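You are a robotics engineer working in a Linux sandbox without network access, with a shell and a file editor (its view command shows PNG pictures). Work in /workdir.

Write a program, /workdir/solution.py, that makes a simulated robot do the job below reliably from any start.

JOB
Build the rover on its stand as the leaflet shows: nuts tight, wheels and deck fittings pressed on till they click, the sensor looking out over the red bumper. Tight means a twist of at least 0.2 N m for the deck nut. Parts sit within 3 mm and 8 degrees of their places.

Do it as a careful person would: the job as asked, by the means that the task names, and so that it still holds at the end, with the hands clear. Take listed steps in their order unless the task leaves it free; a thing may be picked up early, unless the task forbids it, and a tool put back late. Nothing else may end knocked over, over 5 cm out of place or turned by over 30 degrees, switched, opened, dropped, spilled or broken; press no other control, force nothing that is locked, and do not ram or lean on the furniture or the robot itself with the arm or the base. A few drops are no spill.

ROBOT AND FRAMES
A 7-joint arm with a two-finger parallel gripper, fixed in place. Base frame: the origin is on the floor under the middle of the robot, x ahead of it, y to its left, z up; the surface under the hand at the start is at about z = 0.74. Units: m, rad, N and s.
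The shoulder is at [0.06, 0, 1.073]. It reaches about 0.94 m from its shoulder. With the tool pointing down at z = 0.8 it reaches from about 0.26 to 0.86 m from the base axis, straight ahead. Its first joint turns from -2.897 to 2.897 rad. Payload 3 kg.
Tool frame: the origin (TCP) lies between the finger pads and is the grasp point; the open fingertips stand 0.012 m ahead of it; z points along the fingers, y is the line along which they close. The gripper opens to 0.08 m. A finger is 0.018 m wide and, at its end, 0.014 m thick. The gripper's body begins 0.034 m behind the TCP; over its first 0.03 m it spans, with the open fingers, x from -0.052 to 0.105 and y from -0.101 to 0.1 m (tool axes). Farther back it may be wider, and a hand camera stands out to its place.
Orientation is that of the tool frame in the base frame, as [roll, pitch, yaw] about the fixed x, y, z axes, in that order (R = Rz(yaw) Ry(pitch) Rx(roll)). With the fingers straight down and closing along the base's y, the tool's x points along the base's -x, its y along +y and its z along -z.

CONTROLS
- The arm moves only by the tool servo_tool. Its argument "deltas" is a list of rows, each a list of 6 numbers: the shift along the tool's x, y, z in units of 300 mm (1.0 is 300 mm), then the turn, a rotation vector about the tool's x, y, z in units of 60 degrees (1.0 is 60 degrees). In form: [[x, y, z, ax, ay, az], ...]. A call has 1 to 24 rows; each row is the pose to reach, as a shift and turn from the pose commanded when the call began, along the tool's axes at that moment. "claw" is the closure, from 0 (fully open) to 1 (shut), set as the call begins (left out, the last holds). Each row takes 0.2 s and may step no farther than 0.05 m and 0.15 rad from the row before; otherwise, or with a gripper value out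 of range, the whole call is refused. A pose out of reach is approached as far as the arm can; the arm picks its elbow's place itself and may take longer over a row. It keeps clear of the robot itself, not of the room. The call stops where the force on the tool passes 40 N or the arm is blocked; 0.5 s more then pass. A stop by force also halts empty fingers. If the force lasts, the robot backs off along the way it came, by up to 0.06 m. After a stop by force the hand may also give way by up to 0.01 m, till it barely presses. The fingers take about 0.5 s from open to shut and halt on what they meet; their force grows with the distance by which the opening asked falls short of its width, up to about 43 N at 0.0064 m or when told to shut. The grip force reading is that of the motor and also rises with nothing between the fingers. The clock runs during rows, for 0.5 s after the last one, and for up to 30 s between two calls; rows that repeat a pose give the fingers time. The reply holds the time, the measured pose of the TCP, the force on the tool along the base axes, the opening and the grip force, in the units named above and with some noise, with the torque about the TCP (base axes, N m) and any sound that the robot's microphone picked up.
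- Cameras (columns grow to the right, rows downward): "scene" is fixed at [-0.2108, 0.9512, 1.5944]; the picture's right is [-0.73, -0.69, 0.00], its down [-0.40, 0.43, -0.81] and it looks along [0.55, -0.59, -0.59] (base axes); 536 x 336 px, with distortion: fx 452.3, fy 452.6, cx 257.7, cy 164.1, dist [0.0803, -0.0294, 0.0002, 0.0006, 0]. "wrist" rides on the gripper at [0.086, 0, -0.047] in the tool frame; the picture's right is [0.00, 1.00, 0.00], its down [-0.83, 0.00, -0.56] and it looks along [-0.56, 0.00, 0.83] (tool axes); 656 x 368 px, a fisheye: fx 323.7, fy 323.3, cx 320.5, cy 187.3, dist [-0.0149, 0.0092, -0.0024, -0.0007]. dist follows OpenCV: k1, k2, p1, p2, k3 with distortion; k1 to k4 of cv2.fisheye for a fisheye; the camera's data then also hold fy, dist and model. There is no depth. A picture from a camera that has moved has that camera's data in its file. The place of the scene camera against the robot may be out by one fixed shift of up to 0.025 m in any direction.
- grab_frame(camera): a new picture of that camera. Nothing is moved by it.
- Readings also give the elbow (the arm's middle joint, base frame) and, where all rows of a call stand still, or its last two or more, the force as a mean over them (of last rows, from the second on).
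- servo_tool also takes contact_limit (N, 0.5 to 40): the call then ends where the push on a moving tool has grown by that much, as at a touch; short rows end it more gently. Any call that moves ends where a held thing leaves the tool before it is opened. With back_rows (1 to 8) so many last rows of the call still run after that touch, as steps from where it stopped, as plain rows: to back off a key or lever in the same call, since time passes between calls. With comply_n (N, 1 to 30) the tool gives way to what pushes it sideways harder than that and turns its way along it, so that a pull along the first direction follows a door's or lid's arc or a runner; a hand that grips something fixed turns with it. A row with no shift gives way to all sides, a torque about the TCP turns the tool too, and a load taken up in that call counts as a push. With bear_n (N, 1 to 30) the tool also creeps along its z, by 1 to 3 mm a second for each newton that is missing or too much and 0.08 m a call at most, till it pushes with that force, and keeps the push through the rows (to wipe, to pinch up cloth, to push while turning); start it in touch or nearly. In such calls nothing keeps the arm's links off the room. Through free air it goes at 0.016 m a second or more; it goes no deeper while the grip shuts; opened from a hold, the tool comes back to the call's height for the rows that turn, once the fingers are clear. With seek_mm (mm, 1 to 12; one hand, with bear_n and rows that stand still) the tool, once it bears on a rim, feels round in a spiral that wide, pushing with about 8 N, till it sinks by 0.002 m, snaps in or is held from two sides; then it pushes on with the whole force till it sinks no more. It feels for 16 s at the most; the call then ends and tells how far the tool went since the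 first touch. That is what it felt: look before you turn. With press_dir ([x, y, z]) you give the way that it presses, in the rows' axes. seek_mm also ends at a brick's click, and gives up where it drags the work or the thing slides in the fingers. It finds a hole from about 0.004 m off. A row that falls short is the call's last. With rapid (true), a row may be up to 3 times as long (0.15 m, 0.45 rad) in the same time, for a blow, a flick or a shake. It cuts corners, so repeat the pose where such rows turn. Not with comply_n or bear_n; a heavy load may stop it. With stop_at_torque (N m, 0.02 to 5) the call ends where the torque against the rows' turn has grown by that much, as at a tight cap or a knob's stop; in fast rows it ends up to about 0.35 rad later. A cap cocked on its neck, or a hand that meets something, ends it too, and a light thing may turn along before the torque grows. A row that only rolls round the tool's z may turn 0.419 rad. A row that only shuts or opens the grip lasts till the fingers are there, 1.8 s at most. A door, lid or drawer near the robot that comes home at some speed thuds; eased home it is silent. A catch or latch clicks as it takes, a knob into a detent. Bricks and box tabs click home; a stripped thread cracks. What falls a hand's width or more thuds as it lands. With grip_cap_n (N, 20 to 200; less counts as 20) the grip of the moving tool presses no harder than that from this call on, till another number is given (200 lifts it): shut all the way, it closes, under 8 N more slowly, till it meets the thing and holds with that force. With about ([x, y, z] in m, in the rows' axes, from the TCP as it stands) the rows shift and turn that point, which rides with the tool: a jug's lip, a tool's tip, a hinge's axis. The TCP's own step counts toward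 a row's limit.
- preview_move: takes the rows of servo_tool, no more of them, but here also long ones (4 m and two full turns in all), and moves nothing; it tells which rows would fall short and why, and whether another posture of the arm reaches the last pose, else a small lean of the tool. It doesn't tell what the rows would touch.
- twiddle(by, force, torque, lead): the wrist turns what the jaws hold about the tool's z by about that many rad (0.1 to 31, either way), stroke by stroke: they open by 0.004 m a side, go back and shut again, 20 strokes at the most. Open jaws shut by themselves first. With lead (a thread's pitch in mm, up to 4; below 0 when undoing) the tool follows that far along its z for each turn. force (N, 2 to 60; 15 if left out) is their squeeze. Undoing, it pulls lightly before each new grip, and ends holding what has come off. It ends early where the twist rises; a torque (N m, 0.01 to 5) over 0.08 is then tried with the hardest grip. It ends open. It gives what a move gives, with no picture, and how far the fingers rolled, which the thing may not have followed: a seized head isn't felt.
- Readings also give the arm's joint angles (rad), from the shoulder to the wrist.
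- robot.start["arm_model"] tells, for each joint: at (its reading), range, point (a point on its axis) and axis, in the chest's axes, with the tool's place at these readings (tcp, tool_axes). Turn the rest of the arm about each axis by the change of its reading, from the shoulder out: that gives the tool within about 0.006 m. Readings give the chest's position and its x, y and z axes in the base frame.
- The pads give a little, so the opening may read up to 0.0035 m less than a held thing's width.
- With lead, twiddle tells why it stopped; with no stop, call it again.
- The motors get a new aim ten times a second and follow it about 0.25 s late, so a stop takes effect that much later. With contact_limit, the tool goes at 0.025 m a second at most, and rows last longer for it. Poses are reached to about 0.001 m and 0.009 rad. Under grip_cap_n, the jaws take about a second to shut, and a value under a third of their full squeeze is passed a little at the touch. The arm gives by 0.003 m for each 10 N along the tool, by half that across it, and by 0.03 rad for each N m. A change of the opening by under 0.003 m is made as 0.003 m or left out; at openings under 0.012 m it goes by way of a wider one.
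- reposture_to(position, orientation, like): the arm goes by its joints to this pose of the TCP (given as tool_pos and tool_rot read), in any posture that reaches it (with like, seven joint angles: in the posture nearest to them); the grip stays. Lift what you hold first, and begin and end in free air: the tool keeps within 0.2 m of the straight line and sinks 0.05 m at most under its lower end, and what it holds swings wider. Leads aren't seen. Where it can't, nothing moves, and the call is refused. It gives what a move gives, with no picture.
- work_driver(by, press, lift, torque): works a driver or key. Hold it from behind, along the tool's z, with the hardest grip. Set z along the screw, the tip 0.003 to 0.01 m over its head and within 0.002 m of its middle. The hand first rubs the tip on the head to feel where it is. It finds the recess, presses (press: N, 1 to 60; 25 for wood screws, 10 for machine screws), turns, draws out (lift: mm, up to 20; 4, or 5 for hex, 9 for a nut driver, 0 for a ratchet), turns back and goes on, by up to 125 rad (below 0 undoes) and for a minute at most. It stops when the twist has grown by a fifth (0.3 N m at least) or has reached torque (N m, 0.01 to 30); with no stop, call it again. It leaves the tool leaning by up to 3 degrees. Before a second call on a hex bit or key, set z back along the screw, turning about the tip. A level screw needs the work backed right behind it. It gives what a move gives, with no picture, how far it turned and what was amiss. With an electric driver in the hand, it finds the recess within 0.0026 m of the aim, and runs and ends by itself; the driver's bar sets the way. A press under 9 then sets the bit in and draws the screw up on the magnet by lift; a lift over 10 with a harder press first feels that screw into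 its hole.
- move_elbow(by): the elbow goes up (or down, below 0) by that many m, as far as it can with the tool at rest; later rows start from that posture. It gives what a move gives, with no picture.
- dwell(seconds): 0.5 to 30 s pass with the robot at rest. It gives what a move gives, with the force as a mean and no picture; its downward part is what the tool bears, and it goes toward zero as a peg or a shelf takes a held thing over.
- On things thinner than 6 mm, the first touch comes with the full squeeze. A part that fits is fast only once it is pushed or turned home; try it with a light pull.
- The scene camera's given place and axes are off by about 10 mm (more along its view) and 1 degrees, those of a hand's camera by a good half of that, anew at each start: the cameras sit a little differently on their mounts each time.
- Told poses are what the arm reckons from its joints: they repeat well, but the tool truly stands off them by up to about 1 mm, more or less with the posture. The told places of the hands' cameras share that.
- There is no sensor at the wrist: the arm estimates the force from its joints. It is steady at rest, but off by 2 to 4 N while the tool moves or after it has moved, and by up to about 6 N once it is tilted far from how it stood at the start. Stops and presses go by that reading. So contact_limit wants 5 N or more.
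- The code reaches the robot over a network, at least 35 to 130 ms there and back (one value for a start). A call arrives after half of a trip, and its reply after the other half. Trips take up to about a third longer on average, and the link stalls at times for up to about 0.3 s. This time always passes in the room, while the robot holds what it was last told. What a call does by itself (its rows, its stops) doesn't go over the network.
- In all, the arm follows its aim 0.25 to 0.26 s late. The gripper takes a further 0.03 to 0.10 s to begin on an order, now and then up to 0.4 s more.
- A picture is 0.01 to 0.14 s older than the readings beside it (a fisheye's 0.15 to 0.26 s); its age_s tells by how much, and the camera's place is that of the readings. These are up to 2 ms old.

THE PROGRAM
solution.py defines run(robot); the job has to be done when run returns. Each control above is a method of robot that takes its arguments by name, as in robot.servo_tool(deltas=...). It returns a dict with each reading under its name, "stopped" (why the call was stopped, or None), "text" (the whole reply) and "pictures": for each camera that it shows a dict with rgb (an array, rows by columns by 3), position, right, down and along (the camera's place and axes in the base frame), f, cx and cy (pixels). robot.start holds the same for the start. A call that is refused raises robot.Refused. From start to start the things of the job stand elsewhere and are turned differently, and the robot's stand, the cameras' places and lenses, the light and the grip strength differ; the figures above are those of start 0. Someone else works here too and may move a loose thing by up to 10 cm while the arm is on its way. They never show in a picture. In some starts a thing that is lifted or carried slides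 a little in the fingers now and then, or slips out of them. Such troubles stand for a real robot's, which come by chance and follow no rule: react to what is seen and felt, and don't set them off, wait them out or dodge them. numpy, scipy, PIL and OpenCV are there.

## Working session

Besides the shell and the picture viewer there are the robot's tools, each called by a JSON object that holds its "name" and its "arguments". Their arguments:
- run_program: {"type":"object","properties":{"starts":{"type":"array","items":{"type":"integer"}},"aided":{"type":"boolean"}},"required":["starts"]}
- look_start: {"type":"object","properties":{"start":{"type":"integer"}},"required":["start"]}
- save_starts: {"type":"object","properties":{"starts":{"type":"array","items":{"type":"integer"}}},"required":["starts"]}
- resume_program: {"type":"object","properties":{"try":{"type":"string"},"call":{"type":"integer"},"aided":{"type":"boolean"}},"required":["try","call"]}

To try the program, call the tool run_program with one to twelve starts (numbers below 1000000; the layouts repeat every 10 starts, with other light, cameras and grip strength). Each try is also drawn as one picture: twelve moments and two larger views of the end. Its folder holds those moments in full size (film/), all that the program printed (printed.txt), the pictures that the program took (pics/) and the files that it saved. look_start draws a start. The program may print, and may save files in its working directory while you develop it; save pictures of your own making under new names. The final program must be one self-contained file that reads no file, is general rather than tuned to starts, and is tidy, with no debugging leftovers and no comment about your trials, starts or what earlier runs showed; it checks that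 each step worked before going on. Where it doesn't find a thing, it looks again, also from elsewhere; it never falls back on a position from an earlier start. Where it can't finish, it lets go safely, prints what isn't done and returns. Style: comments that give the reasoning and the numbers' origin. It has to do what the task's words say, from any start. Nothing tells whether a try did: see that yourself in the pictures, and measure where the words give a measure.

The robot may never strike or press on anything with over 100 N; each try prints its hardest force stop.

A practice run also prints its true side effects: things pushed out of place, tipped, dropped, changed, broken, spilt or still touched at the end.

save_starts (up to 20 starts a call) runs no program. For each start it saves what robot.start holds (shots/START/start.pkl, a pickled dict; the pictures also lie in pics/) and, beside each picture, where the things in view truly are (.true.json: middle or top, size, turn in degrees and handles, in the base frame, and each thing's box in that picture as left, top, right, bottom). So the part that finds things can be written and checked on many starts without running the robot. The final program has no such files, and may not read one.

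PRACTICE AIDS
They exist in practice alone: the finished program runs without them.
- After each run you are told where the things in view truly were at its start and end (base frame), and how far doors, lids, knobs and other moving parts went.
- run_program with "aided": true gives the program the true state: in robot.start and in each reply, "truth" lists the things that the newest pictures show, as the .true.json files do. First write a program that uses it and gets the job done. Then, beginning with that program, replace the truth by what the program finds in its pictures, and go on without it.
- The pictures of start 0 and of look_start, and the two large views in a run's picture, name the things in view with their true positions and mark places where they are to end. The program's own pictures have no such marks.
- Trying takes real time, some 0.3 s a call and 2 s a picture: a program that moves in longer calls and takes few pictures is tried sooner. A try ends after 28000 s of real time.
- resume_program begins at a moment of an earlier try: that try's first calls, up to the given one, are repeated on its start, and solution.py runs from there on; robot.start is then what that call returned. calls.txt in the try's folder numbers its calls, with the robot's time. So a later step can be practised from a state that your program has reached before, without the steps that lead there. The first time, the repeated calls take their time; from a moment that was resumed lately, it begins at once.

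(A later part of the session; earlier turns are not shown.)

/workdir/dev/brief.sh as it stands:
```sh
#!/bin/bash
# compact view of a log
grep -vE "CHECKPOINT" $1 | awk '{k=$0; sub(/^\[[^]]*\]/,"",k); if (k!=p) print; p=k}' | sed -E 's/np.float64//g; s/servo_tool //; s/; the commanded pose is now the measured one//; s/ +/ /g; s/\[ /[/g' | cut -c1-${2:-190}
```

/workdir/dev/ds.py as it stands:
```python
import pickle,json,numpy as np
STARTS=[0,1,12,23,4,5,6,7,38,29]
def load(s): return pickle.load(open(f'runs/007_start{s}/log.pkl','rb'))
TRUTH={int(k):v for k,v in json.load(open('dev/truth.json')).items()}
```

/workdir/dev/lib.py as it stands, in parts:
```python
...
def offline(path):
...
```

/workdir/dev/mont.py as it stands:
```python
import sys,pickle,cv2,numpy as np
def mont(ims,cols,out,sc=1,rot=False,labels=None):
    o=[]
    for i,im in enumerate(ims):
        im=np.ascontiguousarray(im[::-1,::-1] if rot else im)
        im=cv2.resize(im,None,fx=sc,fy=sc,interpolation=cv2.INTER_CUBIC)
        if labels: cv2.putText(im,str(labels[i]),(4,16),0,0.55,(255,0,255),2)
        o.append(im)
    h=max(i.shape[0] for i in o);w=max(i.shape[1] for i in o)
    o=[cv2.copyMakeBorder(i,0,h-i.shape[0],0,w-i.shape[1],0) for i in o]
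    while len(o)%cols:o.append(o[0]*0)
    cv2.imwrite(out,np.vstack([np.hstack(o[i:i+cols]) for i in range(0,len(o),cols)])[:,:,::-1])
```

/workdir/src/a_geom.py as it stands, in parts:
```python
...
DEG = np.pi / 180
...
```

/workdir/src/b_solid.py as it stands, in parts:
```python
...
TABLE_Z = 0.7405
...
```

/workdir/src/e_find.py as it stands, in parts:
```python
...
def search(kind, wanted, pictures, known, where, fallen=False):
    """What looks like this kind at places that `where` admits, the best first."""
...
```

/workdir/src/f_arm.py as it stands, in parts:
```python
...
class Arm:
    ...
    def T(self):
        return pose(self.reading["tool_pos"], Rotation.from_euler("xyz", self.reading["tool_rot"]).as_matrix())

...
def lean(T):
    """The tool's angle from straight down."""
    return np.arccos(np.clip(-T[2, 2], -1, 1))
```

View /workdir/v/a.png

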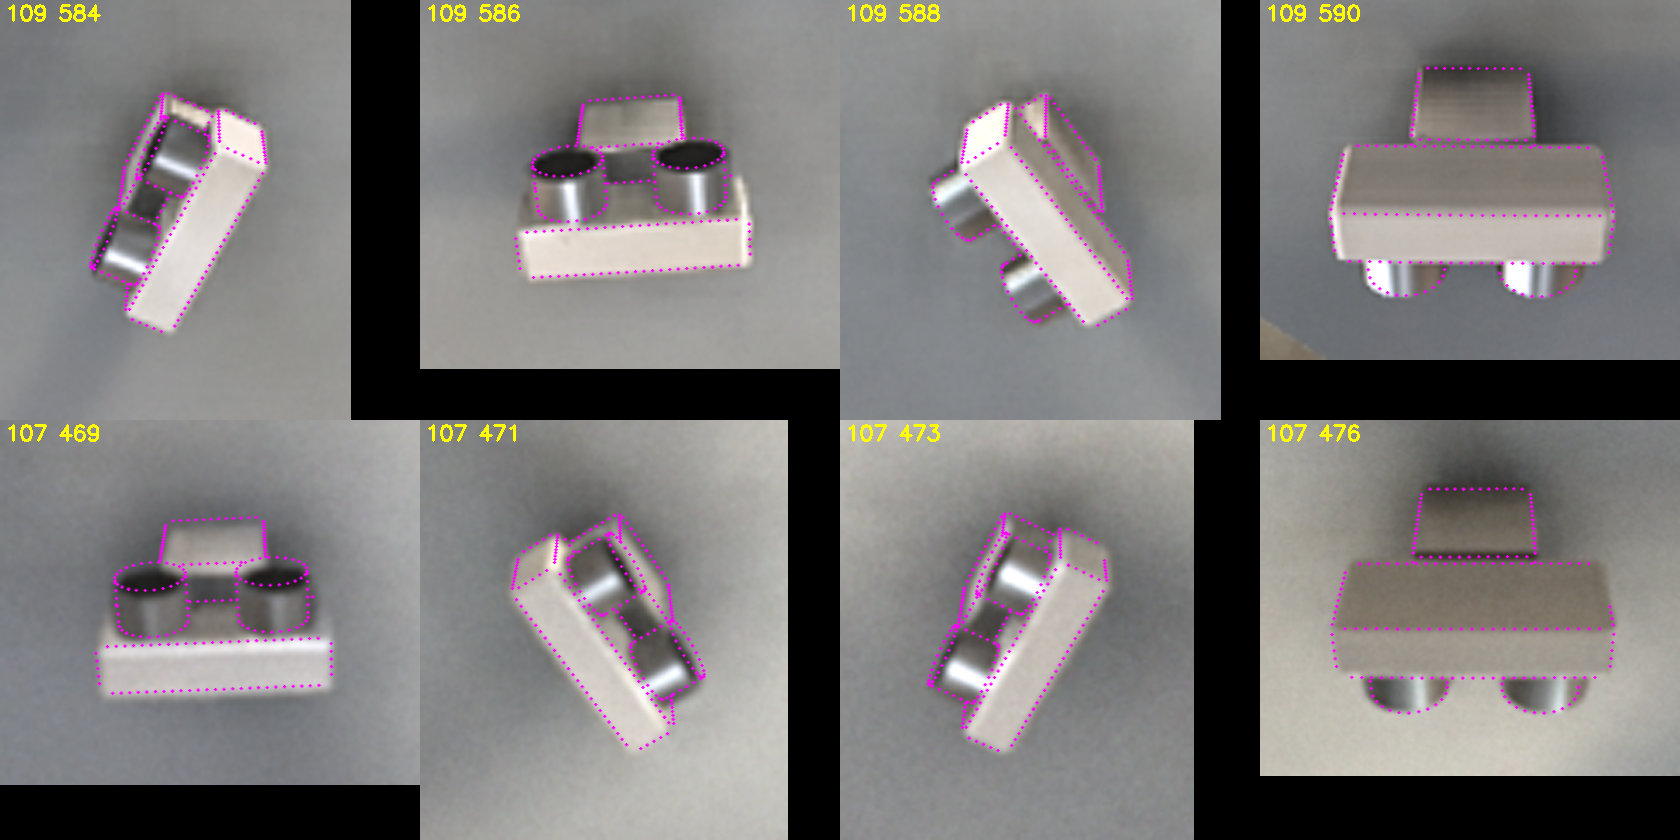

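```bash
cd /workdir; export OMP_NUM_THREADS=1; cat > dev/t21.py <<'E'
exec(open('dev/lib.py').read())
for run,c,after in [(100,350,None),(103,117,127),(103,465,474),(109,74,83),(109,167,176),(109,495,505)]:
    fs=sorted(glob.glob(f'runs/015_start{run}/s*.pkl'))
    f=[x for x in fs if int(x[-8:-4])>=c-1][0]
    job=offline(f); arm=job.arm
    print(run,f[-9:],arm.load and arm.load.kind.name,'tcp',arm.T[:3,3],'h',arm.T[2,3]-TABLE_Z,'lean',lean(arm.T)/DEG,'origin',job.hand.origin[:3,3], 'chassis',job.scene.chassis.T[:3,3])
E
python3 dev/t21.py; grep -A12 "stopped in row 8: the held" runs/015_start109/log.txt | cut -c1-200 | tail -8; python3 - <<'E'
import json
print(json.dumps(json.load(open('/workdir/shots/0/pics/000_scene.true.json')))[:1500] if __import__('os').path.exists('/workdir/shots/0/pics/000_scene.true.json') else __import__('os').listdir('/workdir/shots/0'))
E
```

```text
100 s0350.pkl beacon tcp [0.294 0.356 0.866] h 0.1257999999999999 lean 45.11756902880494 origin [0.297 0.337 0.748] chassis [0.454 0.181 0.795]
103 s0117.pkl motor tcp [0.276 0.637 0.786] h 0.04599999999999993 lean 25.095706584347198 origin [0.324 0.551 0.751] chassis [0.407 0.52  0.794]
103 s0465.pkl sensor tcp [0.556 0.464 0.825] h 0.08399999999999996 lean 45.09178850684551 origin [0.527 0.485 0.751] chassis [0.408 0.521 0.794]
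109 s0074.pkl motor tcp [0.309 0.568 0.868] h 0.12769999999999992 lean 0.6350080923530451 origin [0.246 0.576 0.752] chassis [0.476 0.449 0.795]
109 s0167.pkl spacer tcp [0.445 0.494 0.857] h 0.1167999999999999 lean 0.7361815505136958 origin [0.243 0.477 0.752] chassis [0.476 0.448 0.795]
109 s0495.pkl beacon tcp [0.306 0.427 0.908] h 0.1673 lean 34.25572756312407 origin [0.485 0.18  0.748] chassis [0.477 0.449 0.795]
[174 t342 c50] gather spacer [np.float64(0.61)]
[174 t342 c56] MOVE spacer [0.3777 0.3843 0.7519] cost 2.736 to [0.275  0.4799 0.7515] [0. 0. 1.]
[176 t351 c56] confirm spacer [0.5] 0.7294 [0.63 0.72 0.01] [ 0.   -0.    5.82] truth spacer off [0.3 0.1 0.9] yaw 111.0 tilt 0
[178 t357 c56] gripped spacer 0.014 0.0148 [ 0.05  0.41 -0.2 ] [ 0.32  0.24 -0.  ] [-1.6  0.4  2.2] lean 20.0043
[182 t365 c56] in hand spacer 0.6734 0.7395 [-0.82  0.   -0.39] [-0.   -0.21  0.  ] 0.014 truth spacer off [-1.  -0.6 -0.4] yaw -107.0 tilt 0
[184 t369 c56]     servo_tool deltas=6 contact_limit=7 F [-0.4, 0.3, 0.5] M [-0.24, 0.25, 0.22] w 0.014 ['stopped in row 5: TOUCH']
[184 t369 c56] put spacer [-0.39 -0.07  0.9 ] [-0.05  0.02 -0.23]
[188 t373 c56] == CHECKPOINT 188 spacer
{"time_s": 0.0, "things": [{"name": "power pack", "centre": [0.572, 0.292, 0.749], "size": [0.034, 0.058, 0.019], "yaw": -106.0, "tilt": 0, "foot_top_z": [0.74, 0.759], "box": [202, 186, 221, 205]}, {"name": "drive motor", "centre": [0.453, 0.334, 0.751], "size": [0.062, 0.022, 0.035], "yaw": 4.0, "tilt": 90, "foot_top_z": [0.74, 0.762], "box": [222, 212, 244, 230]}, {"name": "drive motor", "centre": [0.331, 0.385, 0.751], "size": [0.062, 0.022, 0.035], "yaw": 172.0, "tilt": 90, "foot_top_z": [0.74, 0.762], "box": [240, 243, 263, 266]}, {"name": "drive motor", "centre": [0.312, 0.313, 0.751], "size": [0.062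, 0.022, 0.035], "yaw": 19.0, "tilt": 90, "foot_top_z": [0.74, 0.762], "box": [263, 238, 287, 256]}, {"name": "drive motor", "centre": [0.537, 0.397, 0.751], "size": [0.062, 0.022, 0.035], "yaw": 173.0, "tilt": 90, "foot_top_z": [0.74, 0.762], "box": [179, 210, 198, 230]}, {"name": "rover deck", "centre": [0.481, -0.001, 0.75], "size": [0.1, 0.192, 0.02], "yaw": -89.0, "tilt": 0, "foot_top_z": [0.74, 0.76], "box": [267, 148, 334, 187]}, {"name": "spacer", "centre": [0.448, 0.245, 0.751], "size": [0.015, 0.014, 0.022], "yaw": -12.0, "tilt": 0, "foot_top_z": [0.74, 0.762], "box": [252, 202, 258, 211]}, {"name": "spacer", "centre": [0.448, 0.537, 0.751], "size": [0.015, 0.014, 0.022], "yaw": -49.0, "tilt": 0, "foot_top_z": [0.74, 0.762], "box": [167, 260, 174, 272]}, {"name": "rover wheel", "centre": [0.524, 0.487, 0.773], "size": [0.056, 0.056, 0.02], "yaw": 30.0, "tilt": 90,
```

```bash
cd /workdir; export OMP_NUM_THREADS=1; python3 - <<'E'
import cv2,glob,numpy as np
ims=[cv2.imread(sorted(glob.glob(f'shots/{i}/pics/*scene.png'))[0]) for i in range(10)]
ims+= [np.zeros_like(ims[0])]*2
h,w=ims[0].shape[:2]
ims=[cv2.resize(i,(w,h)) for i in ims]
cv2.imwrite('v/a.png',np.vstack([np.hstack(ims[i:i+3]) for i in range(0,12,3)]))
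E
```

```text
(no output)
```

View /workdir/v/a.png

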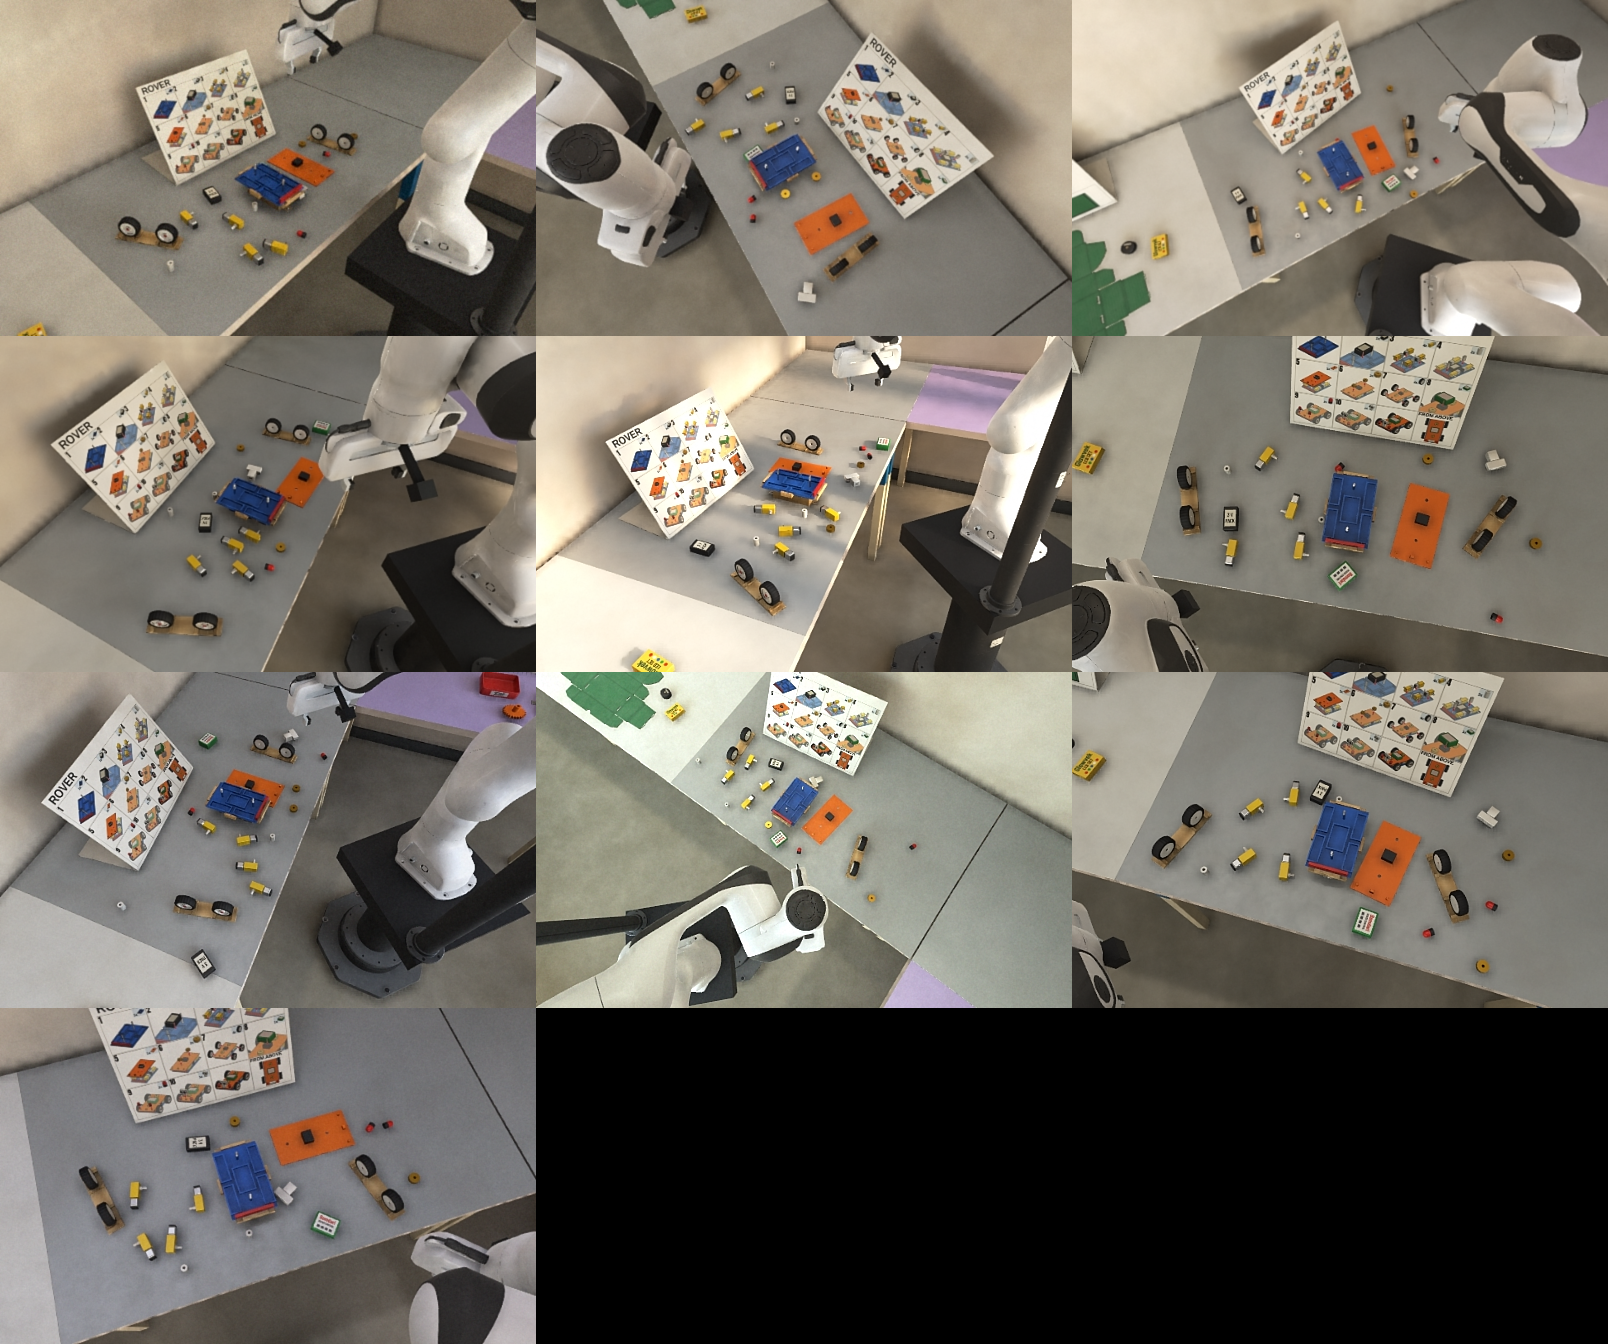

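```bash
cd /workdir; for s in 100 103 105 107 109; do echo "=== $s"; grep -E "twiddle|stop_at_torque" runs/015_start$s/log.txt | sed -E "s/ +/ /g; s/by=31 force=20 torque=0.45 lead=1//; s/F \[[^]]*\] //; s/M \[[^]]*\] //; s/; the commanded.*//; s/servo_tool deltas=20 //" | cut -c1-170; done
```

```text
=== 100
[197 t439 c43] twiddle  w 0.0395 ['fingers rolled: 18.85', 'strokes: 7']
[198 t499 c43] twiddle  w 0.0395 ['fingers rolled: 15.708', 'strokes: 6']
[199 t544 c43] twiddle  w 0.0403 ['fingers rolled: 6.528', 'strokes: 5', 'stopped: it turns too hard, or the strokes slip, at about 0.33 N m']
[200 t574 c43] twiddle  w 0.0403 ['fingers rolled: 4.014', 'strokes: 4', 'stopped: it turns too hard, or the strokes slip, at about 0.36 N m']
[204 t584 c43] stop_at_torque=0.22 w 0.0247 ['stopped in row 20: the torque grew by the amount asked
[229 t687 c46] twiddle  w 0.0395 ['fingers rolled: 18.151', 'strokes: 7']
[230 t756 c46] twiddle  w 0.0395 ['fingers rolled: 18.85', 'strokes: 7']
[231 t792 c46] twiddle  w 0.0403 ['fingers rolled: 4.555', 'strokes: 4', 'stopped: it turns too hard, or the strokes slip, at about 0.34 N m']
[232 t854 c46] twiddle  w 0.0393 ['fingers rolled: 16.755', 'strokes: 6']
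[236 t858 c46] stop_at_torque=0.22 w 0.0252 ['stopped in row 3: the torque grew by the amount asked
=== 103
[236 t559 c60] twiddle  w 0.0389 ['fingers rolled: 18.85', 'strokes: 7']
[237 t619 c60] twiddle  w 0.0389 ['fingers rolled: 15.708', 'strokes: 6']
[238 t656 c60] twiddle  w 0.0386 ['fingers rolled: 5.114', 'strokes: 4', 'stopped: the twist at the wrist rose to the torque asked for']
[242 t661 c60] stop_at_torque=0.22 w 0.0246 ['stopped in row 3: the torque grew by the amount asked
[276 t778 c68] twiddle  w 0.04 ['fingers rolled: 18.675', 'strokes: 7']
[277 t838 c68] twiddle  w 0.0389 ['fingers rolled: 15.708', 'strokes: 6']
[278 t875 c68] twiddle  w 0.0386 ['fingers rolled: 5.114', 'strokes: 4', 'stopped: the twist at the wrist rose to the torque asked for']
[282 t880 c68] stop_at_torque=0.22 w 0.0246 ['stopped in row 2: the torque grew by the amount asked
=== 105
[226 t517 c65] twiddle  w 0.0389 ['fingers rolled: 18.675', 'strokes: 7']
[227 t585 c65] twiddle  w 0.0388 ['fingers rolled: 18.85', 'strokes: 7']
[228 t650 c66] twiddle  w 0.039 ['fingers rolled: 15.708', 'strokes: 6']
[229 t714 c66] twiddle  w 0.039 ['fingers rolled: 15.708', 'strokes: 6']
[233 t719 c66] stop_at_torque=0.22 w 0.0248 ['stopped in row 6: the torque grew by the amount asked
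[258 t823 c68] twiddle  w 0.0388 ['fingers rolled: 18.85', 'strokes: 7']
[259 t883 c69] twiddle  w 0.0388 ['fingers rolled: 15.708', 'strokes: 6']
[260 t942 c69] twiddle  w 0.039 ['fingers rolled: 11.013', 'strokes: 6', 'stopped: it turns too hard, or the strokes slip, at about 0.41 N m']
[261 t1014 c69] twiddle  w 0.039 ['fingers rolled: 14.573', 'strokes: 7', 'stopped: it turns too hard, or the strokes slip, at about 0.42 N m']
[265 t1019 c69] stop_at_torque=0.22 w 0.0251 ['stopped in row 3: the torque grew by the amount asked
=== 107
[197 t442 c56] twiddle  w 0.0401 ['fingers rolled: 18.5', 'strokes: 7']
[198 t512 c56] twiddle  w 0.0398 ['fingers rolled: 18.85', 'strokes: 7']
[199 t572 c56] twiddle  w 0.0386 ['fingers rolled: 10.489', 'strokes: 6', 'stopped: the twist at the wrist rose to the torque asked for']
[203 t577 c56] stop_at_torque=0.22 w 0.0247 ['stopped in row 3: the torque grew by the amount asked
[238 t705 c67] twiddle  w 0.0388 ['fingers rolled: 18.85', 'strokes: 7']
[239 t764 c67] twiddle  w 0.0388 ['fingers rolled: 15.708', 'strokes: 6']
[240 t801 c67] twiddle  w 0.0386 ['fingers rolled: 5.044', 'strokes: 4', 'stopped: the twist at the wrist rose to the torque asked for']
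[244 t806 c67] stop_at_torque=0.22 w 0.0247 ['stopped in row 3: the torque grew by the amount asked
=== 109
[285 t626 c88] twiddle  w 0.0392 ['fingers rolled: 18.85', 'strokes: 7']
[286 t686 c88] twiddle  w 0.0403 ['fingers rolled: 15.708', 'strokes: 6']
[287 t722 c89] twiddle  w 0.0396 ['fingers rolled: 3.386', 'strokes: 4', 'stopped: it turns too hard, or the strokes slip, at about 0.38 N m']
[288 t793 c89] twiddle  w 0.0392 ['fingers rolled: 18.151', 'strokes: 7']
[292 t798 c89] stop_at_torque=0.22 w 0.0248 ['stopped in row 3: the torque grew by the amount asked
[311 t890 c90] twiddle  w 0.0396 ['fingers rolled: 18.675', 'strokes: 7']
[312 t950 c90] twiddle  w 0.0396 ['fingers rolled: 15.708', 'strokes: 6']
[313 t1009 c91] twiddle  w 0.0403 ['fingers rolled: 10.385', 'strokes: 6', 'stopped: the twist at the wrist rose to the torque asked for']
[317 t1014 c91] stop_at_torque=0.22 w 0.0252 ['stopped in row 3: the torque grew by the amount asked
```

```bash
cd /workdir; python3 - <<'E'
import re
for s in (100,103,105,107,109):
    print('==',s)
    cur=None
    for l in open(f'runs/015_start{s}/log.txt'):
        m=re.search(r'\] FIT ([a-z ]+) \[',l)
        if m: cur=m.group(1); ev=[]; last=None
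        if cur is None: continue
        if 'servo_tool' in l and ('contact_limit' in l or 'bear_n' in l) and ev is not None and ev[:1]==['in']:
            k=re.search(r'(contact_limit=\d+|bear_n=\d+)',l).group(1).replace('contact_limit=','c').replace('bear_n=','b')
            if 'seek_mm' in l: k+='seek'+re.search(r'touch: (\[[^]]*\])',l).group(1) if 'first touch' in l else 'seek'
            ev.append(k+('*SNAP' if 'snap' in l else ''))
        if 'in hand' in l: ev=['in']
        m=re.search(r'short (\S+)',l)
        if m and m.group(1)!=last: last=m.group(1); ev.append(f'({float(last):.1f})')
        if 'seated' in l and cur:
            print(f'{cur:13s}',' '.join(ev[1:]),'| seated',re.search(r'seated [a-z ]+ ([\d.]+)',l).group(1)[:4]); cur=None
E
```

```text
== 100
power pack    c10 (-0.5) | seated 0.88
motor         c10 (1.4) | seated 0.75
motor         c10 (-0.4) | seated 0.76
motor         c10 (-0.3) | seated 0.62
motor         c10 (-1.0) | seated 0.78
spacer        c10 (-0.6) | seated 0.75
spacer        c10 (-0.4) | seated 0.68
deck          c10 (0.8) | seated 0.97
nut           c10 (5.9) | seated 0.21
nut           c10 (5.9) | seated 0.67
wheel         c10*SNAP (-3.3) | seated 0.48
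wheel         c10 (6.4) c18 (6.3) c28 (5.4) (-5.9) | seated 0.46
wheel         c10*SNAP (0.0) | seated 0.87
wheel         c10 (6.4) c18*SNAP (-0.7) | seated 0.85
control unit  c10 (1.2) c18*SNAP (0.1) | seated 0.87
beacon        c10 (5.3) b25seek[0.0002, 0.0001, -0.0064]*SNAP (-1.1) | seated 0.96
== 103
power pack    c10 (0.1) | seated 0.89
motor         c10 (-0.1) | seated 0.72
motor         c10 (-0.4) | seated 0.72
motor         c10 (3.3) b12 (2.7) b12seek[-0.0025, -0.0037, -0.0026] (0.1) | seated 0.52
motor         c10 (0.2) | seated 0.72
spacer        c10 (1.5) | seated 0.67
spacer        c10 (0.0) | seated 0.64
deck          c10 (0.2) | seated 0.93
nut           c10 (12.4) b12 (12.0) b12seek[-0.0005, -0.0012, -0.006] (5.9) | seated 0.60
nut           c10 (9.1) b12 (5.8) | seated 0.64
wheel         c10*SNAP (0.5) | seated 0.70
wheel         c10*SNAP (-0.5) | seated 0.67
wheel         c10*SNAP (-2.6) | seated 0.88
wheel         c10*SNAP (-3.6) | seated 0.61
control unit  c10 (1.9) c18 c28*SNAP (0.6) | seated 0.85
beacon        c10 (8.2) b25seek[-0.0003, -0.0004, -0.0081]*SNAP (-0.4) | seated 0.96
beacon        c10 (7.9) b25seek[-0.0007, -0.0003, -0.0073]*SNAP (0.2) | seated 0.98
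sensor        c10 (8.1) b25seek[-0.0005, -0.0009, -0.0076]*SNAP (0.4) | seated 0.55
== 105
power pack    c10 (6.0) b12 (3.8) b12seek[-0.0005, -0.0027, -0.0038] (-0.0) | seated 0.90
motor         c10 (-0.3) | seated 0.73
motor         c10 (-0.2) | seated 0.46
motor         c10 (3.2) b12 (2.6) b12seek[-0.0015, -0.0025, -0.0021] (0.5) | seated 0.68
motor         c10 (0.5) | seated 0.71
spacer        c10 (-0.5) | seated 0.67
spacer        c10 (0.0) | seated 0.62
deck          c10 (0.2) | seated 0.97
nut           c10 (6.1) | seated 0.22
nut           c10 (6.2) | seated 0.64
wheel         c10*SNAP (-0.6) | seated 0.73
wheel         c10*SNAP (-2.0) | seated 0.68
wheel         c10*SNAP (-2.4) | seated 0.88
wheel         c10*SNAP (-1.8) | seated 0.86
control unit  c10 (1.4) c18 (1.4) c28*SNAP (0.2) | seated 0.88
beacon        c10 (6.6) b25seek[-0.0004, -0.0003, -0.0064]*SNAP (-0.3) | seated 0.97
beacon        c10 (8.5) b25seek[0.001, -0.001, -0.0081]*SNAP (-1.8) | seated 0.96
sensor        c10 (2.2) c18*SNAP (0.8) | seated 0.54
== 107
power pack    c10 (1.0) | seated 0.82
motor         c10 (-0.5) | seated 0.68
motor         c10 (0.5) | seated 0.68
motor         (-1.0) | seated 0.58
motor         c10 (2.3) b12 (1.0) | seated 0.49
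spacer        (-1.1) | seated 0.40
spacer        (-1.7) | seated 0.52
deck          c10 (2.8) b12 (1.7) | seated 0.85
nut           c10 (13.1) b12 (12.9) b12seek[0.0, 0.0025, -0.0073] (5.5) | seated 0.40
nut           c10 (11.7) b12 (11.6) b12seek[-0.0014, 0.0029, -0.0072] (4.4) | seated 0.44
wheel         c10*SNAP (-2.3) | seated 0.77
wheel         c10*SNAP (-3.1) | seated 0.75
wheel         c10*SNAP (-2.0) | seated 0.83
wheel         c10*SNAP (-1.1) | seated 0.88
control unit  c10 (2.6) c18 (2.6) c28*SNAP (1.4) | seated 0.82
beacon        c10 (4.2) c18*SNAP (-1.2) | seated 0.91
beacon        c10 (7.9) b25seek[-0.0017, 0.0013, -0.0061]*SNAP (-0.5) | seated 0.91
sensor        c10 (7.1) b25seek[-0.0037, -0.0038, -0.0089]*SNAP (-1.8) | seated 0.26
== 109
power pack    c10 (5.8) b12 (0.4) | seated 0.85
motor         c10 (0.1) | seated 0.77
motor         c10 (-1.3) | seated 0.63
motor         c10 (5.6) b12 (5.2) b12seek[0.0019, 0.0002, -0.0058] (-0.7) | seated 0.64
motor         c10 (-0.8) | seated 0.63
spacer        c10 (-0.6) | seated 0.65
spacer        c10 (-0.7) | seated 0.66
deck          c10 (-0.2) | seated 0.96
nut           c10 (5.9) | seated 0.61
nut           c10 (5.7) | seated 0.38
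wheel         c10*SNAP (0.2) | seated 0.88
wheel         c10 (1.8) c18*SNAP (-6.5) | seated 0.13
wheel         c10*SNAP (-0.9) | seated 0.88
wheel         c10*SNAP (-1.0) | seated 0.11
control unit  c10 (1.1) c18*SNAP (-0.1) | seated 0.90
beacon        c10 (6.3) b25seek[-0.0006, -0.0015, -0.0061]*SNAP (-0.2) | seated 0.93
beacon        c10 (6.4) b25seek[-0.0002, -0.0002, -0.006]*SNAP (-0.1) | seated 0.96
sensor        c10 (1.2) c18*SNAP (-0.2) | seated 0.74
```

```bash
cd /workdir; for s in 100 103 105 107 109; do grep -E "mount" runs/015_start$s/log.txt; done; dev/brief.sh runs/015_start107/log.txt | grep -E "confirm|in hand|rover 0" | sed -E 's/ c[0-9]+\]/]/; s/yaw.*//' | head -60
```

```text
[20 t33 c8] mount [-0.1777  3.0651  2.2635] [ -7.7738 -10.4259  -3.8187] 0.9136 [0.4541 0.1806 0.795 ]
[204 t584 c43]     servo_tool deltas=20 stop_at_torque=0.22 F [0.6, 0.4, -3.2] M [-0.07, 0.25, -0.07] w 0.0247 ['stopped in row 20: the torque grew by the amount asked; the commanded pose is now the measured one']
[236 t858 c46]     servo_tool deltas=20 stop_at_torque=0.22 F [-1.0, -0.1, -2.7] M [-0.19, 0.06, 0.03] w 0.0252 ['stopped in row 3: the torque grew by the amount asked; the commanded pose is now the measured one']
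[20 t33 c8] mount [0.9176 5.0443 1.2636] [ 0.1616 -4.1086  1.8482] 0.9051 [0.4068 0.5199 0.7944]
[242 t661 c60]     servo_tool deltas=20 stop_at_torque=0.22 F [-2.6, 0.1, 0.9] M [-0.19, -0.2, -0.24] w 0.0246 ['stopped in row 3: the torque grew by the amount asked; the commanded pose is now the measured one']
[282 t880 c68]     servo_tool deltas=20 stop_at_torque=0.22 F [-0.8, -1.4, 0.3] M [0.17, -0.03, -0.01] w 0.0246 ['stopped in row 2: the torque grew by the amount asked; the commanded pose is now the measured one']
[20 t33 c9] mount [-1.7295 -1.4048  4.9716] [ 0.887   5.6885 -1.9927] 0.9038 [0.3364 0.5205 0.7945]
[233 t719 c66]     servo_tool deltas=20 stop_at_torque=0.22 F [-1.0, -1.2, 1.3] M [-0.01, -0.14, 0.09] w 0.0248 ['stopped in row 6: the torque grew by the amount asked; the commanded pose is now the measured one']
[265 t1019 c69]     servo_tool deltas=20 stop_at_torque=0.22 F [0.5, -0.2, -0.6] M [-0.1, -0.03, 0.01] w 0.0251 ['stopped in row 3: the torque grew by the amount asked; the commanded pose is now the measured one']
[20 t31 c8] mount [ 3.6785 -1.0487 -4.1307] [-1.2869  0.4361  0.556 ] 0.8438 [0.4779 0.5201 0.7958]
[203 t577 c56]     servo_tool deltas=20 stop_at_torque=0.22 F [-1.5, 0.8, -1.2] M [-0.15, -0.26, -0.17] w 0.0247 ['stopped in row 3: the torque grew by the amount asked; the commanded pose is now the measured one']
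[244 t806 c67]     servo_tool deltas=20 stop_at_torque=0.22 F [-2.2, 1.7, -0.3] M [-0.1, -0.39, -0.09] w 0.0247 ['stopped in row 3: the torque grew by the amount asked; the commanded pose is now the measured one']
[20 t33 c8] mount [ 3.2807 -6.9157 -1.9042] [-0.68    8.8557  2.5978] 0.8738 [0.4768 0.4485 0.7951]
[292 t798 c89]     servo_tool deltas=20 stop_at_torque=0.22 F [1.3, 0.1, -0.2] M [0.1, 0.24, -0.02] w 0.0248 ['stopped in row 3: the torque grew by the amount asked; the commanded pose is now the measured one']
[317 t1014 c91]     servo_tool deltas=20 stop_at_torque=0.22 F [0.3, 0.0, 0.7] M [0.16, 0.2, 0.12] w 0.0252 ['stopped in row 3: the torque grew by the amount asked; the commanded pose is now the measured one']
[35 t98] confirm sensor [0.61] 0.8683 [-0.04 0.68 1.79] [0.38 -0.06 -0.01] truth rover deck off [-15.2 160.4 1.6] 
[40 t109] in hand sensor 0.7375 0.7403 [-0.26 0. -0.37] [0.02 0.52 -0.02] 0.0214 truth rover wheel off [-70.3 78. -13.9] 
[48 t121] confirm power pack [0.77] 0.8287 [-0.18 0.41 0.59] [0.01 0.02 -0.05] truth power pack off [0.8 1.4 1.8] 
[53 t132] in hand power pack 0.5409 0.8421 [0.62 -0.01 -1.83] [0.03 -0.08 -0.07] 0.0575 truth power pack off [-1.7 -0.5 -1.1] 
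[61 t143] confirm power pack [0.7] 0.8402 [-0.33 0.77 0.31] [0. 0.08 0.26] truth power pack off [1. 1.4 1.3] 
[66 t153] in hand power pack 0.2024 0.8479 [0.48 0.91 -1.86] [0.1 -0.37 0.08] 0.0333 truth power pack off [-1.9 -0.7 -0.4] 
[66 t153] rover 0.7198 431.7082 [-0.06 -0.31 -0. ] [-0. 0. -0.04] truth power pack off [1.8 0.4 -24.9] 
[74 t165] confirm motor [0.5, 0.41] 0.6769 [-0.23 -1.84 0.28] [-0.01 -0. 0.06] truth drive motor off [1.3 -0.4 0.7] 
[80 t180] in hand motor 0.4837 0.5634 [-1.58 0.18 0.43] [0.13 -0.14 -0.1 ] 0.0612 truth drive motor off [-0.4 -1.6 -1.4] 
[80 t180] rover 0.7661 439.5648 [-0.36 -0.41 0. ] [0. 0. 0.26] truth power pack off [-0.2 1. 8.1] 
[88 t192] confirm motor [0.61, 0.37] 0.6904 [0.32 0.57 -0.01] [-0.01 0.03 -0.04] truth drive motor off [1. 0.5 0.6] 
[93 t201] in hand motor 0.0891 0.7581 [-0.5 0.58 -1.49] [0.05 1.35 0.27] 0.0185 truth drive motor off [-1.1 -0.6 -0.7] 
[93 t201] rover 0.6514 442.7345 [-0.57 -0.15 0. ] [0. 0. 0.21] truth power pack off [0.1 0.5 8.1] 
[101 t213] confirm motor [0.52, 0.41] 0.7214 [-1.37 0.18 -0.07] [0.01 0.01 0.26] truth drive motor off [1.6 1.5 0.8] 
[106 t224] in hand motor 0.4094 0.5296 [-2.27 -0.19 1.61] [0.02 -1.84 -0.11] 0.0184 truth drive motor off [-1.7 -0.1 -1.3] 
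[106 t224] rover 0.5949 306.1489 [0.08 -0.12 0. ] [-0. -0. -0.36] truth power pack off [-0.1 0.5 8.1] 
[114 t236] confirm motor [0.51, 0.43] 0.7334 [1.26 -0.59 0.27] [0. 0.03 0.61] truth drive motor off [-0.5 1.7 0.8] 
[119 t246] in hand motor 0.337 0.4078 [-0.03 0.33 -0.95] [-0.04 0.24 0.02] 0.0615 truth drive motor off [-1.3 -0.8 -0.9] 
[127 t258] confirm motor [0.52, 0.32] 0.7172 [-1.41 1.28 0.17] [-0. 0.02 -0.18] truth drive motor off [1.6 1.3 0.7] 
[133 t272] in hand motor 0.218 0.4207 [-1.94 -0.32 1.97] [0.01 3.21 -0.16] 0.0184 truth drive motor off [-1. 0.4 -0.6] 
[133 t272] rover 0.603 302.4238 [0.5 0.53 -0. ] [-0. 0. -0.01] truth power pack off [-0.1 -0.2 8.1] 
[143 t286] confirm spacer [0.61] 0.802 [0.63 1.22 0.03] [0.01 0.01 0.17] truth spacer off [-0.2 2.8 0.6] 
[148 t296] in hand spacer 0.096 0.1909 [2.61 -0.03 -1.78] [-0. -10.15 -0. ] 0.0143 truth spacer off [-2.7 -1.3 -0.3] 
[148 t296] rover 0.4949 241.1132 [-0.79 -0.58 0. ] [0. 0. 0.09] truth power pack off [0.1 0.8 8.1] 
[156 t310] confirm spacer [0.54] 0.7261 [-1.31 0.05 0.05] [0.01 0.01 -5.35] truth spacer off [-0.4 2.4 0.6] 
[161 t320] in hand spacer 0.142 0.3597 [-1.33 0.06 2.36] [-0.01 12.26 0. ] 0.0141 truth spacer off [-2.7 -0. 0.3] 
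[161 t320] rover 0.5048 360.3159 [0.75 -0.2 -0. ] [0. 0. 0.02] truth power pack off [1.3 0.4 8.1] 
[170 t335] confirm deck [0.75] 0.8537 [-0.1 -0.48 0.37] [0.32 -0.12 -0.06] truth rover deck off [0.6 0.9 1.6] 
[175 t344] in hand deck 0.6555 0.7525 [0.18 0.05 -0.14] [-0.3 -0.35 -0.21] 0.0235 truth rover deck off [-0.5 -1. -2. ] 
[175 t344] rover 0.6224 176.2272 [0.36 -0.11 -0. ] [0. 0. 0.07] truth power pack off [0.9 0.2 8.1] 
[185 t359] confirm nut [0.49] 0.7119 [0.31 0.36 0.01] [0.01 -0.01 -6.54] truth deck nut off [1.3 1. 0.5] 
[190 t369] in hand nut 0.0086 0.544 [-2.94 0.31 -1.07] [0.09 -0.31 0. ] 0.0252 truth deck nut off [0.3 -0.7 -0.3] 
[190 t369] rover 0.1973 151.8413 [-1.11 -0.5 0. ] [0. 0. 0.58] truth rover deck off [0. 0.8 -0.2] 
[209 t583] rover 0.9046 251.6513 [-1.16 0.6 0. ] [-0. -0. -1.47] truth rover deck off [0.5 0.4 1.8] 
[213 t597] confirm nut [0.71] 0.963 [-1.12 -1.63 0. ] [0. 0. 2.09] truth deck nut off [0.2 -0.1 0.5] 
[218 t609] in hand nut 0.0102 0.5493 [-4.25 0.04 0.87] [0.01 -4.83 0. ] 0.0247 truth deck nut off [0.3 -0.8 0.1] 
[226 t622] confirm nut [0.47] 0.7131 [2.9 2.92 0. ] [0. -0. 7.26] truth deck nut off [0.4 1.4 0.5] 
[231 t631] in hand nut 0.0097 0.5668 [-2.64 0.07 -0.2 ] [-0.01 -0.6 -0. ] 0.0247 truth deck nut off [-1.3 -0.3 0.4] 
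[231 t631] rover 0.7217 177.5258 [-0.1 -0.3 0. ] [0. 0. 0.1] truth rover deck off [0.4 0.6 1.8] 
[250 t811] rover 0.8986 258.6481 [0.22 0.91 -0. ] [-0. -0. -0.09] truth rover deck off [0.9 0.8 1.8] 
[253 t817] confirm wheel [0.64, 0.48] 0.8374 [-0.1 -0.08 -1.71] [0.08 0.92 -0. ] truth rover wheel off [0.1 0.1 0.4] 
[258 t827] in hand wheel 0.6701 0.8395 [-0.91 -0.39 -0.37] [-0. 0.93 0. ] 0.0547 truth rover wheel off [-1.1 0.1 -0.5] 
[258 t827] rover 0.5472 8.0014 [0.01 -0.74 0. ] [0. 0. 0.88] truth rover deck off [0.5 1.2 1.8] 
[266 t838] confirm wheel [0.64, 0.5] 0.8498 [1.3 0. -1.16] [-0.01 -0.16 -0. ] truth rover wheel off [-0.5 0.1 0.5] 
[271 t849] in hand wheel 0.8049 0.8463 [-0.89 -0.15 0.06] [0. 1.12 0.13] 0.0547 truth rover wheel off [-0.9 0.2 -1.3] 
[271 t849] rover 0.4629 0.2543 [-0.01 -0.01 0. ] [-0. -0. -0.01] truth rover deck off [0.9 -0.1 1.8] 
[279 t862] confirm wheel [0.64, 0.46] 0.8367 [2.26 0.06 -0.09] [0.09 -0.51 0. ] truth rover wheel off [-0.7 2. 0.4] 
[284 t872] in hand wheel 0.5925 0.7645 [-0.71 -0.22 -0.9 ] [-0.01 -0.76 -0.04] 0.0549 truth rover wheel off [-1.4 -0.5 -0.2] 
[284 t872] rover 0.7683 49.2496 [-0.87 -1.36 0. ] [0. 0. 1.5] truth rover deck off [0.8 1.2 1.8] 
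[293 t886] confirm wheel [0.89, 0.91] 0.964 [-0.33 0.14 -1.03] [-179.9 0. -5.9] truth rover wheel off [0.4 -0.2 0.6] 
[296 t891] confirm wheel [0.84, 0.83] 0.9681 [0.32 -0.11 -0.22] [-0.02 -0.1 -0. ] truth rover wheel off [0.1 -0.3 0.7] 
[301 t902] in hand wheel 0.9381 0.9929 [-0.17 0.11 -0.43] [-0. -0.01 0.04] 0.0197 truth rover wheel off [-0.2 -0.7 -1.9] 
[309 t914] confirm wheel [0.52, 0.6] 0.9033 [0.23 0.04 -1.23] [-179.92 -0. 0.16] truth rover wheel off [1.4 1.7 0.5] 
[312 t917] confirm wheel [0.6, 0.51] 0.8981 [0.27 -0.21 -0. ] [0.03 -0.02 -0. ] truth rover wheel off [1.3 2. 0.5] 
[317 t929] in hand wheel 0.78 0.9142 [-1.18 0.29 -0.06] [0. 0.24 -0.13] 0.0547 truth rover wheel off [-0.7 -0.2 -1. ] 
[317 t929] rover 0.7765 79.5251 [-0.05 0.5 -0. ] [-0. -0. -0.19] truth rover deck off [0.1 1.9 1.8] 
[325 t943] confirm control unit [0.67] 0.8063 [0.02 -0.1 0.52] [-0.07 -0. 0.01] truth beacon light off [-70.7 57.7 5. ] 
[330 t953] in hand control unit 0.8116 0.9096 [0.22 0.17 -0.93] [-0.07 -0.26 0.12] 0.0435 truth rover wheel off [64.9 122.4 0. ] 
[338 t966] confirm control unit [0.6] 0.7576 [1.28 -0.06 0.32] [0. 0.04 -0.19] truth rover wheel off [-136.2 8. -53.2] 
[343 t979] in hand control unit 0.058 0.8383 [0.37 0.42 -2.54] [0.18 -0.16 -0.05] 0.0556 truth rover deck off [-13.9 1.7 -48.9] 
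```

```bash
cd /workdir; dev/brief.sh runs/015_start109/log.txt | grep -A32 "FIT wheel" | grep -vE "gripped|confirm" | head -60 | sed -E 's/ c[0-9]+\]/]/'
```

```text
[324 t1022] FIT wheel [0.5917 0.1265 0.7734] cost 1.0737
[332 t1042] in hand wheel 0.248 0.8255 [-1.19 0.71 0.14] [0. 0.58 0.15] 0.0547 truth rover wheel off [-0.5 0.2 -0.1] yaw -136.0 tilt 90
[332 t1042] SLID
[332 t1042] rover 0.7781 73.2601 [0.47 0.04 0. ] [0. -0. -0.05] truth rover deck off [-0.6 -0.9 1.1] yaw -47.0 tilt 0
[334 t1046] deltas=8 contact_limit=10 F [0.7, 0.5, -0.8] M [0.0, 0.2, 0.1] w 0.0547 ['heard: snap', 'stopped in row 8: TOUCH']
[334 t1046] short 0.2387 [0. 0.55 0.33] [-0.12 -0.25 -0.56]
[337 t1049] seated wheel 0.8853 74.7927 [0.39 -0.37 -0.29] [-0.11 0.26 -0. ] truth rover wheel off [-0.5 0.9 1. ] yaw -131.0 tilt 91
[338 t1051] FIT wheel [0.6423 0.2129 0.7733] cost 1.0578
[345 t1064] in hand wheel 0.0877 0.7522 [-1.29 0.93 5.33] [0. 0.42 0.1 ] 0.0547 truth rover wheel off [-0.4 -0.5 -4.9] yaw 46.0 tilt 90
[345 t1064] SLID
[345 t1064] rover 0.7738 11.0197 [0.01 -0.68 0. ] [0. -0. -1.35] truth rover deck off [-1.3 0.8 1.1] yaw -45.0 tilt 0
[347 t1068] deltas=8 contact_limit=10 F [1.7, -0.7, -0.9] M [0.13, 0.16, 0.1] w 0.0547 ['stopped in row 8: TOUCH']
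[347 t1068] short 1.7988 [0.01 -0.96 0.84] [-0.05 0.21 0.2 ]
[348 t1070] deltas=9 contact_limit=18 F [14.8, -10.1, -1.4] M [-0.02, -0.18, 0.39] w 0.0547 ['heard: snap']
[348 t1070] short -6.457 [-0. -0.24 -0.46] [0.3 0.72 0.03]
[352 t1075] seated wheel 0.1322 177.3575 [0.14 0.36 -0.41] [-0.16 0.25 0. ] truth rover wheel off [-0.3 -4.1 1.2] yaw 50.0 tilt 91
[353 t1077] FIT wheel [0.2678 0.6917 0.7739] cost 0.8974
[360 t1091] in hand wheel 0.3912 0.7218 [-1.73 0.49 0.68] [0. 0.61 -0. ] 0.0547 truth rover wheel off [-0.6 -0. -0.9] yaw 44.0 tilt 90
[360 t1091] rover 0.8471 65.249 [-1.46 -1.11 -0. ] [-0. 0. 1.62] truth rover deck off [-1.1 -0.3 1.1] yaw -45.0 tilt 0
[362 t1095] deltas=8 contact_limit=10 F [-7.3, 8.0, -0.9] M [0.16, 0.08, -0.25] w 0.0547 ['heard: snap']
[362 t1095] short -0.9174 [0.01 -0.44 -0.25] [0.13 -0.43 0.22]
[366 t1099] seated wheel 0.8817 74.2222 [0.23 -0.53 -0.38] [-0.07 -0.18 -0. ] truth rover wheel off [-1.6 1. 1.2] yaw 50.0 tilt 91
[367 t1101] MOVE wheel [0.3204 0.7756 0.7736] cost 2.1456 to [0.3398 0.5658 0.7683] [0.2588 0.9659 0. ]
[370 t1107] MOVE wheel [0.3202 0.774 0.7737] cost 2.1093 to [0.3393 0.5658 0.7683] [0.2588 -0.9659 0. ]
[373 t1141] MOVE wheel [0.3198 0.7746 0.7738] cost 2.1236 to [0.3398 0.5658 0.7683] [0.2588 0.9659 0. ]
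[380 t1153] in hand wheel 0.4953 0.9842 [0.1 0.27 -0.59] [-0.05 -0.03 0.1 ] 0.0198 truth rover wheel off [1.3 0.8 -1.1] yaw 90.0 tilt 90
[382 t1157] deltas=6 contact_limit=7 F [-1.7, -0.6, 2.9] M [0.0, 0.01, 0.15] w 0.0198 ['stopped in row 4: TOUCH']
[382 t1157] put wheel [0.37 1.18 -0.45] [-0.34 -0.04 -0.1 ]
[386 t1161] FIT wheel [0.3395 0.5658 0.7683] cost 1.0041
[394 t1184] in hand wheel 0.2465 0.8412 [-0.3 -0.78 -0.31] [0. 0.85 0.1 ] 0.0547 truth rover wheel off [-1.8 -0.2 0.1] yaw -135.0 tilt 90
[394 t1184] SLID
[394 t1184] rover 0.734 84.4793 [0.43 1.56 0. ] [0. -0. -0.27] truth rover deck off [-0.3 -0.7 1.1] yaw -45.0 tilt 0
[396 t1188] deltas=8 contact_limit=10 F [0.3, -1.9, 0.8] M [0.1, 0.1, -0.05] w 0.0547 ['heard: snap', 'stopped in row 8: TOUCH']
[396 t1188] short -0.9753 [-0.01 0.02 -0.46] [-0.24 -0.08 0.15]
[399 t1190] seated wheel 0.1165 74.6534 [-0.23 0.19 0.11] [0.12 0.04 0. ] truth rover wheel off [0.9 -2. 1.1] yaw -134.0 tilt 91
[400 t1192] MOVE control unit [0.4762 0.2377 0.752 ] cost 0.3352 to [0.2662 0.4699 0.7515] [0. 0. 1.]
[408 t1210] in hand control unit 0.575 0.8651 [-0.01 0.64 -0.16] [0.11 0.16 0.1 ] 0.0436 truth rover wheel off [-72.8 100.4 23.7] yaw -131.0 tilt 91
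[410 t1215] deltas=6 contact_limit=7 F [-1.6, 1.1, 2.0] M [-0.14, -0.1, 0.17] w 0.0436 ['stopped in row 6: TOUCH']
[410 t1215] put control unit [0.06 0.44 0.58] [-0.02 -0.03 -0.1 ]
[414 t1219] FIT control unit [0.2662 0.4699 0.7515] cost 1.6678
[421 t1234] in hand control unit 0.7214 0.8123 [0.66 -0.47 -1.24] [0. 0.18 -0.07] 0.0554 truth rover deck off [-12.8 -0.7 -46.6] yaw -46.0 tilt 0
[421 t1234] rover 0.8243 117.332 [0.05 -1.4 0. ] [0. -0. -0.62] truth rover deck off [-0.4 -0.6 1.1] yaw -46.0 tilt 0
[423 t1239] deltas=10 contact_limit=10 F [0.1, -1.7, 2.6] M [0.11, 0.21, 0.24] w 0.0554 ['stopped in row 10: TOUCH']
[423 t1239] short 1.1178 [-0.21 -0.18 0. ] [-0.05 -0.3 -0.08]
[424 t1241] deltas=9 contact_limit=18 F [1.0, -1.0, 1.9] M [-0.07, 0.36, 0.22] w 0.0554 ['heard: snap', 'stopped in row 7: TOUCH']
[424 t1241] short -0.0818 [0. 0.03 -0. ] [-0.05 -0.18 -0.08]
[427 t1243] seated control unit 0.9083 242.1718 [-0.39 -0.27 0.81] [-0. 0.19 -0.13] truth rover deck off [8.2 8.7 6.2] yaw -46.0 tilt 0
[428 t1245] MOVE beacon [0.7801 0.2042 0.7483] cost 0.8683 to [0.4883 0.183 0.7483] [0. 1. 0.]
[435 t1263] in hand beacon 0.134 0.9486 [-1.71 0.26 -0.88] [0. 0. -0.] 0.0148 truth beacon light off [-1.5 0.3 0.7] yaw 38.0 tilt 90
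[435 t1263] SLID
[437 t1267] deltas=6 contact_limit=7 F [-0.6, -2.1, 0.8] M [0.35, 0.06, 0.12] w 0.0148 ['stopped in row 5: TOUCH']
[437 t1267] put beacon [-0.23 0.21 -0.05] [0.1 -0.1 -0.09]
[441 t1271] MOVE beacon [0.4942 0.1727 0.7483] cost 6.4845 to [0.2547 0.4628 0.7405] [0. 0. 1.]
```

```bash
cd /workdir; export OMP_NUM_THREADS=1; ls -d runs/*; ls runs/009_start1 runs/007_start4 | head -70 | tr '\n' ' '; cat > dev/t22.py <<'E'
exec(open('dev/lib.py').read())
ims=[]
for run in (100,103,107,109):
    job=offline(f'runs/015_start{run}/p0020.pkl');p=job.pic
    im=np.clip(p.rgb[250:368,130:520]*140,0,255).astype(np.uint8)
    ims.append(cv2.resize(im,None,fx=3,fy=3,interpolation=cv2.INTER_CUBIC))
mont(ims,1,'v/a.png',1)
E
python3 dev/t22.py
```

```text
runs/002_start1
runs/003_start0
runs/005_start0
runs/006_start0
runs/007_start0
runs/007_start1
runs/007_start12
runs/007_start23
runs/007_start29
runs/007_start38
runs/007_start4
runs/007_start5
runs/007_start6
runs/007_start7
runs/008_start5
runs/009_start0
runs/009_start1
runs/009_start2
runs/009_start3
runs/009_start4
runs/010_start0
runs/011_start0
runs/012_start0
runs/013_start0
runs/014_start0
runs/015_start100
runs/015_start103
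runs/015_start105
runs/015_start107
runs/015_start109
runs/007_start4: calls.txt film film.png log.pkl pics printed.txt solution.py  runs/009_start1: calls.txt film film.png p0002.pkl p0004.pkl p0006.pkl p0008.pkl p0010.pkl p0013.pkl p0015.pkl p0017.pkl p0019.pkl p0021.pkl p0023.pkl p0025.pkl p0027.pkl p0029.pkl p0031.pkl p0033.pkl p0035.pkl p0037.pkl p0039.pkl p0041.pkl p0043.pkl p0045.pkl p0047.pkl p0049.pkl p0051.pkl p0053.pkl p0055.pkl pics printed.txt s0056.pkl solution.py 
```

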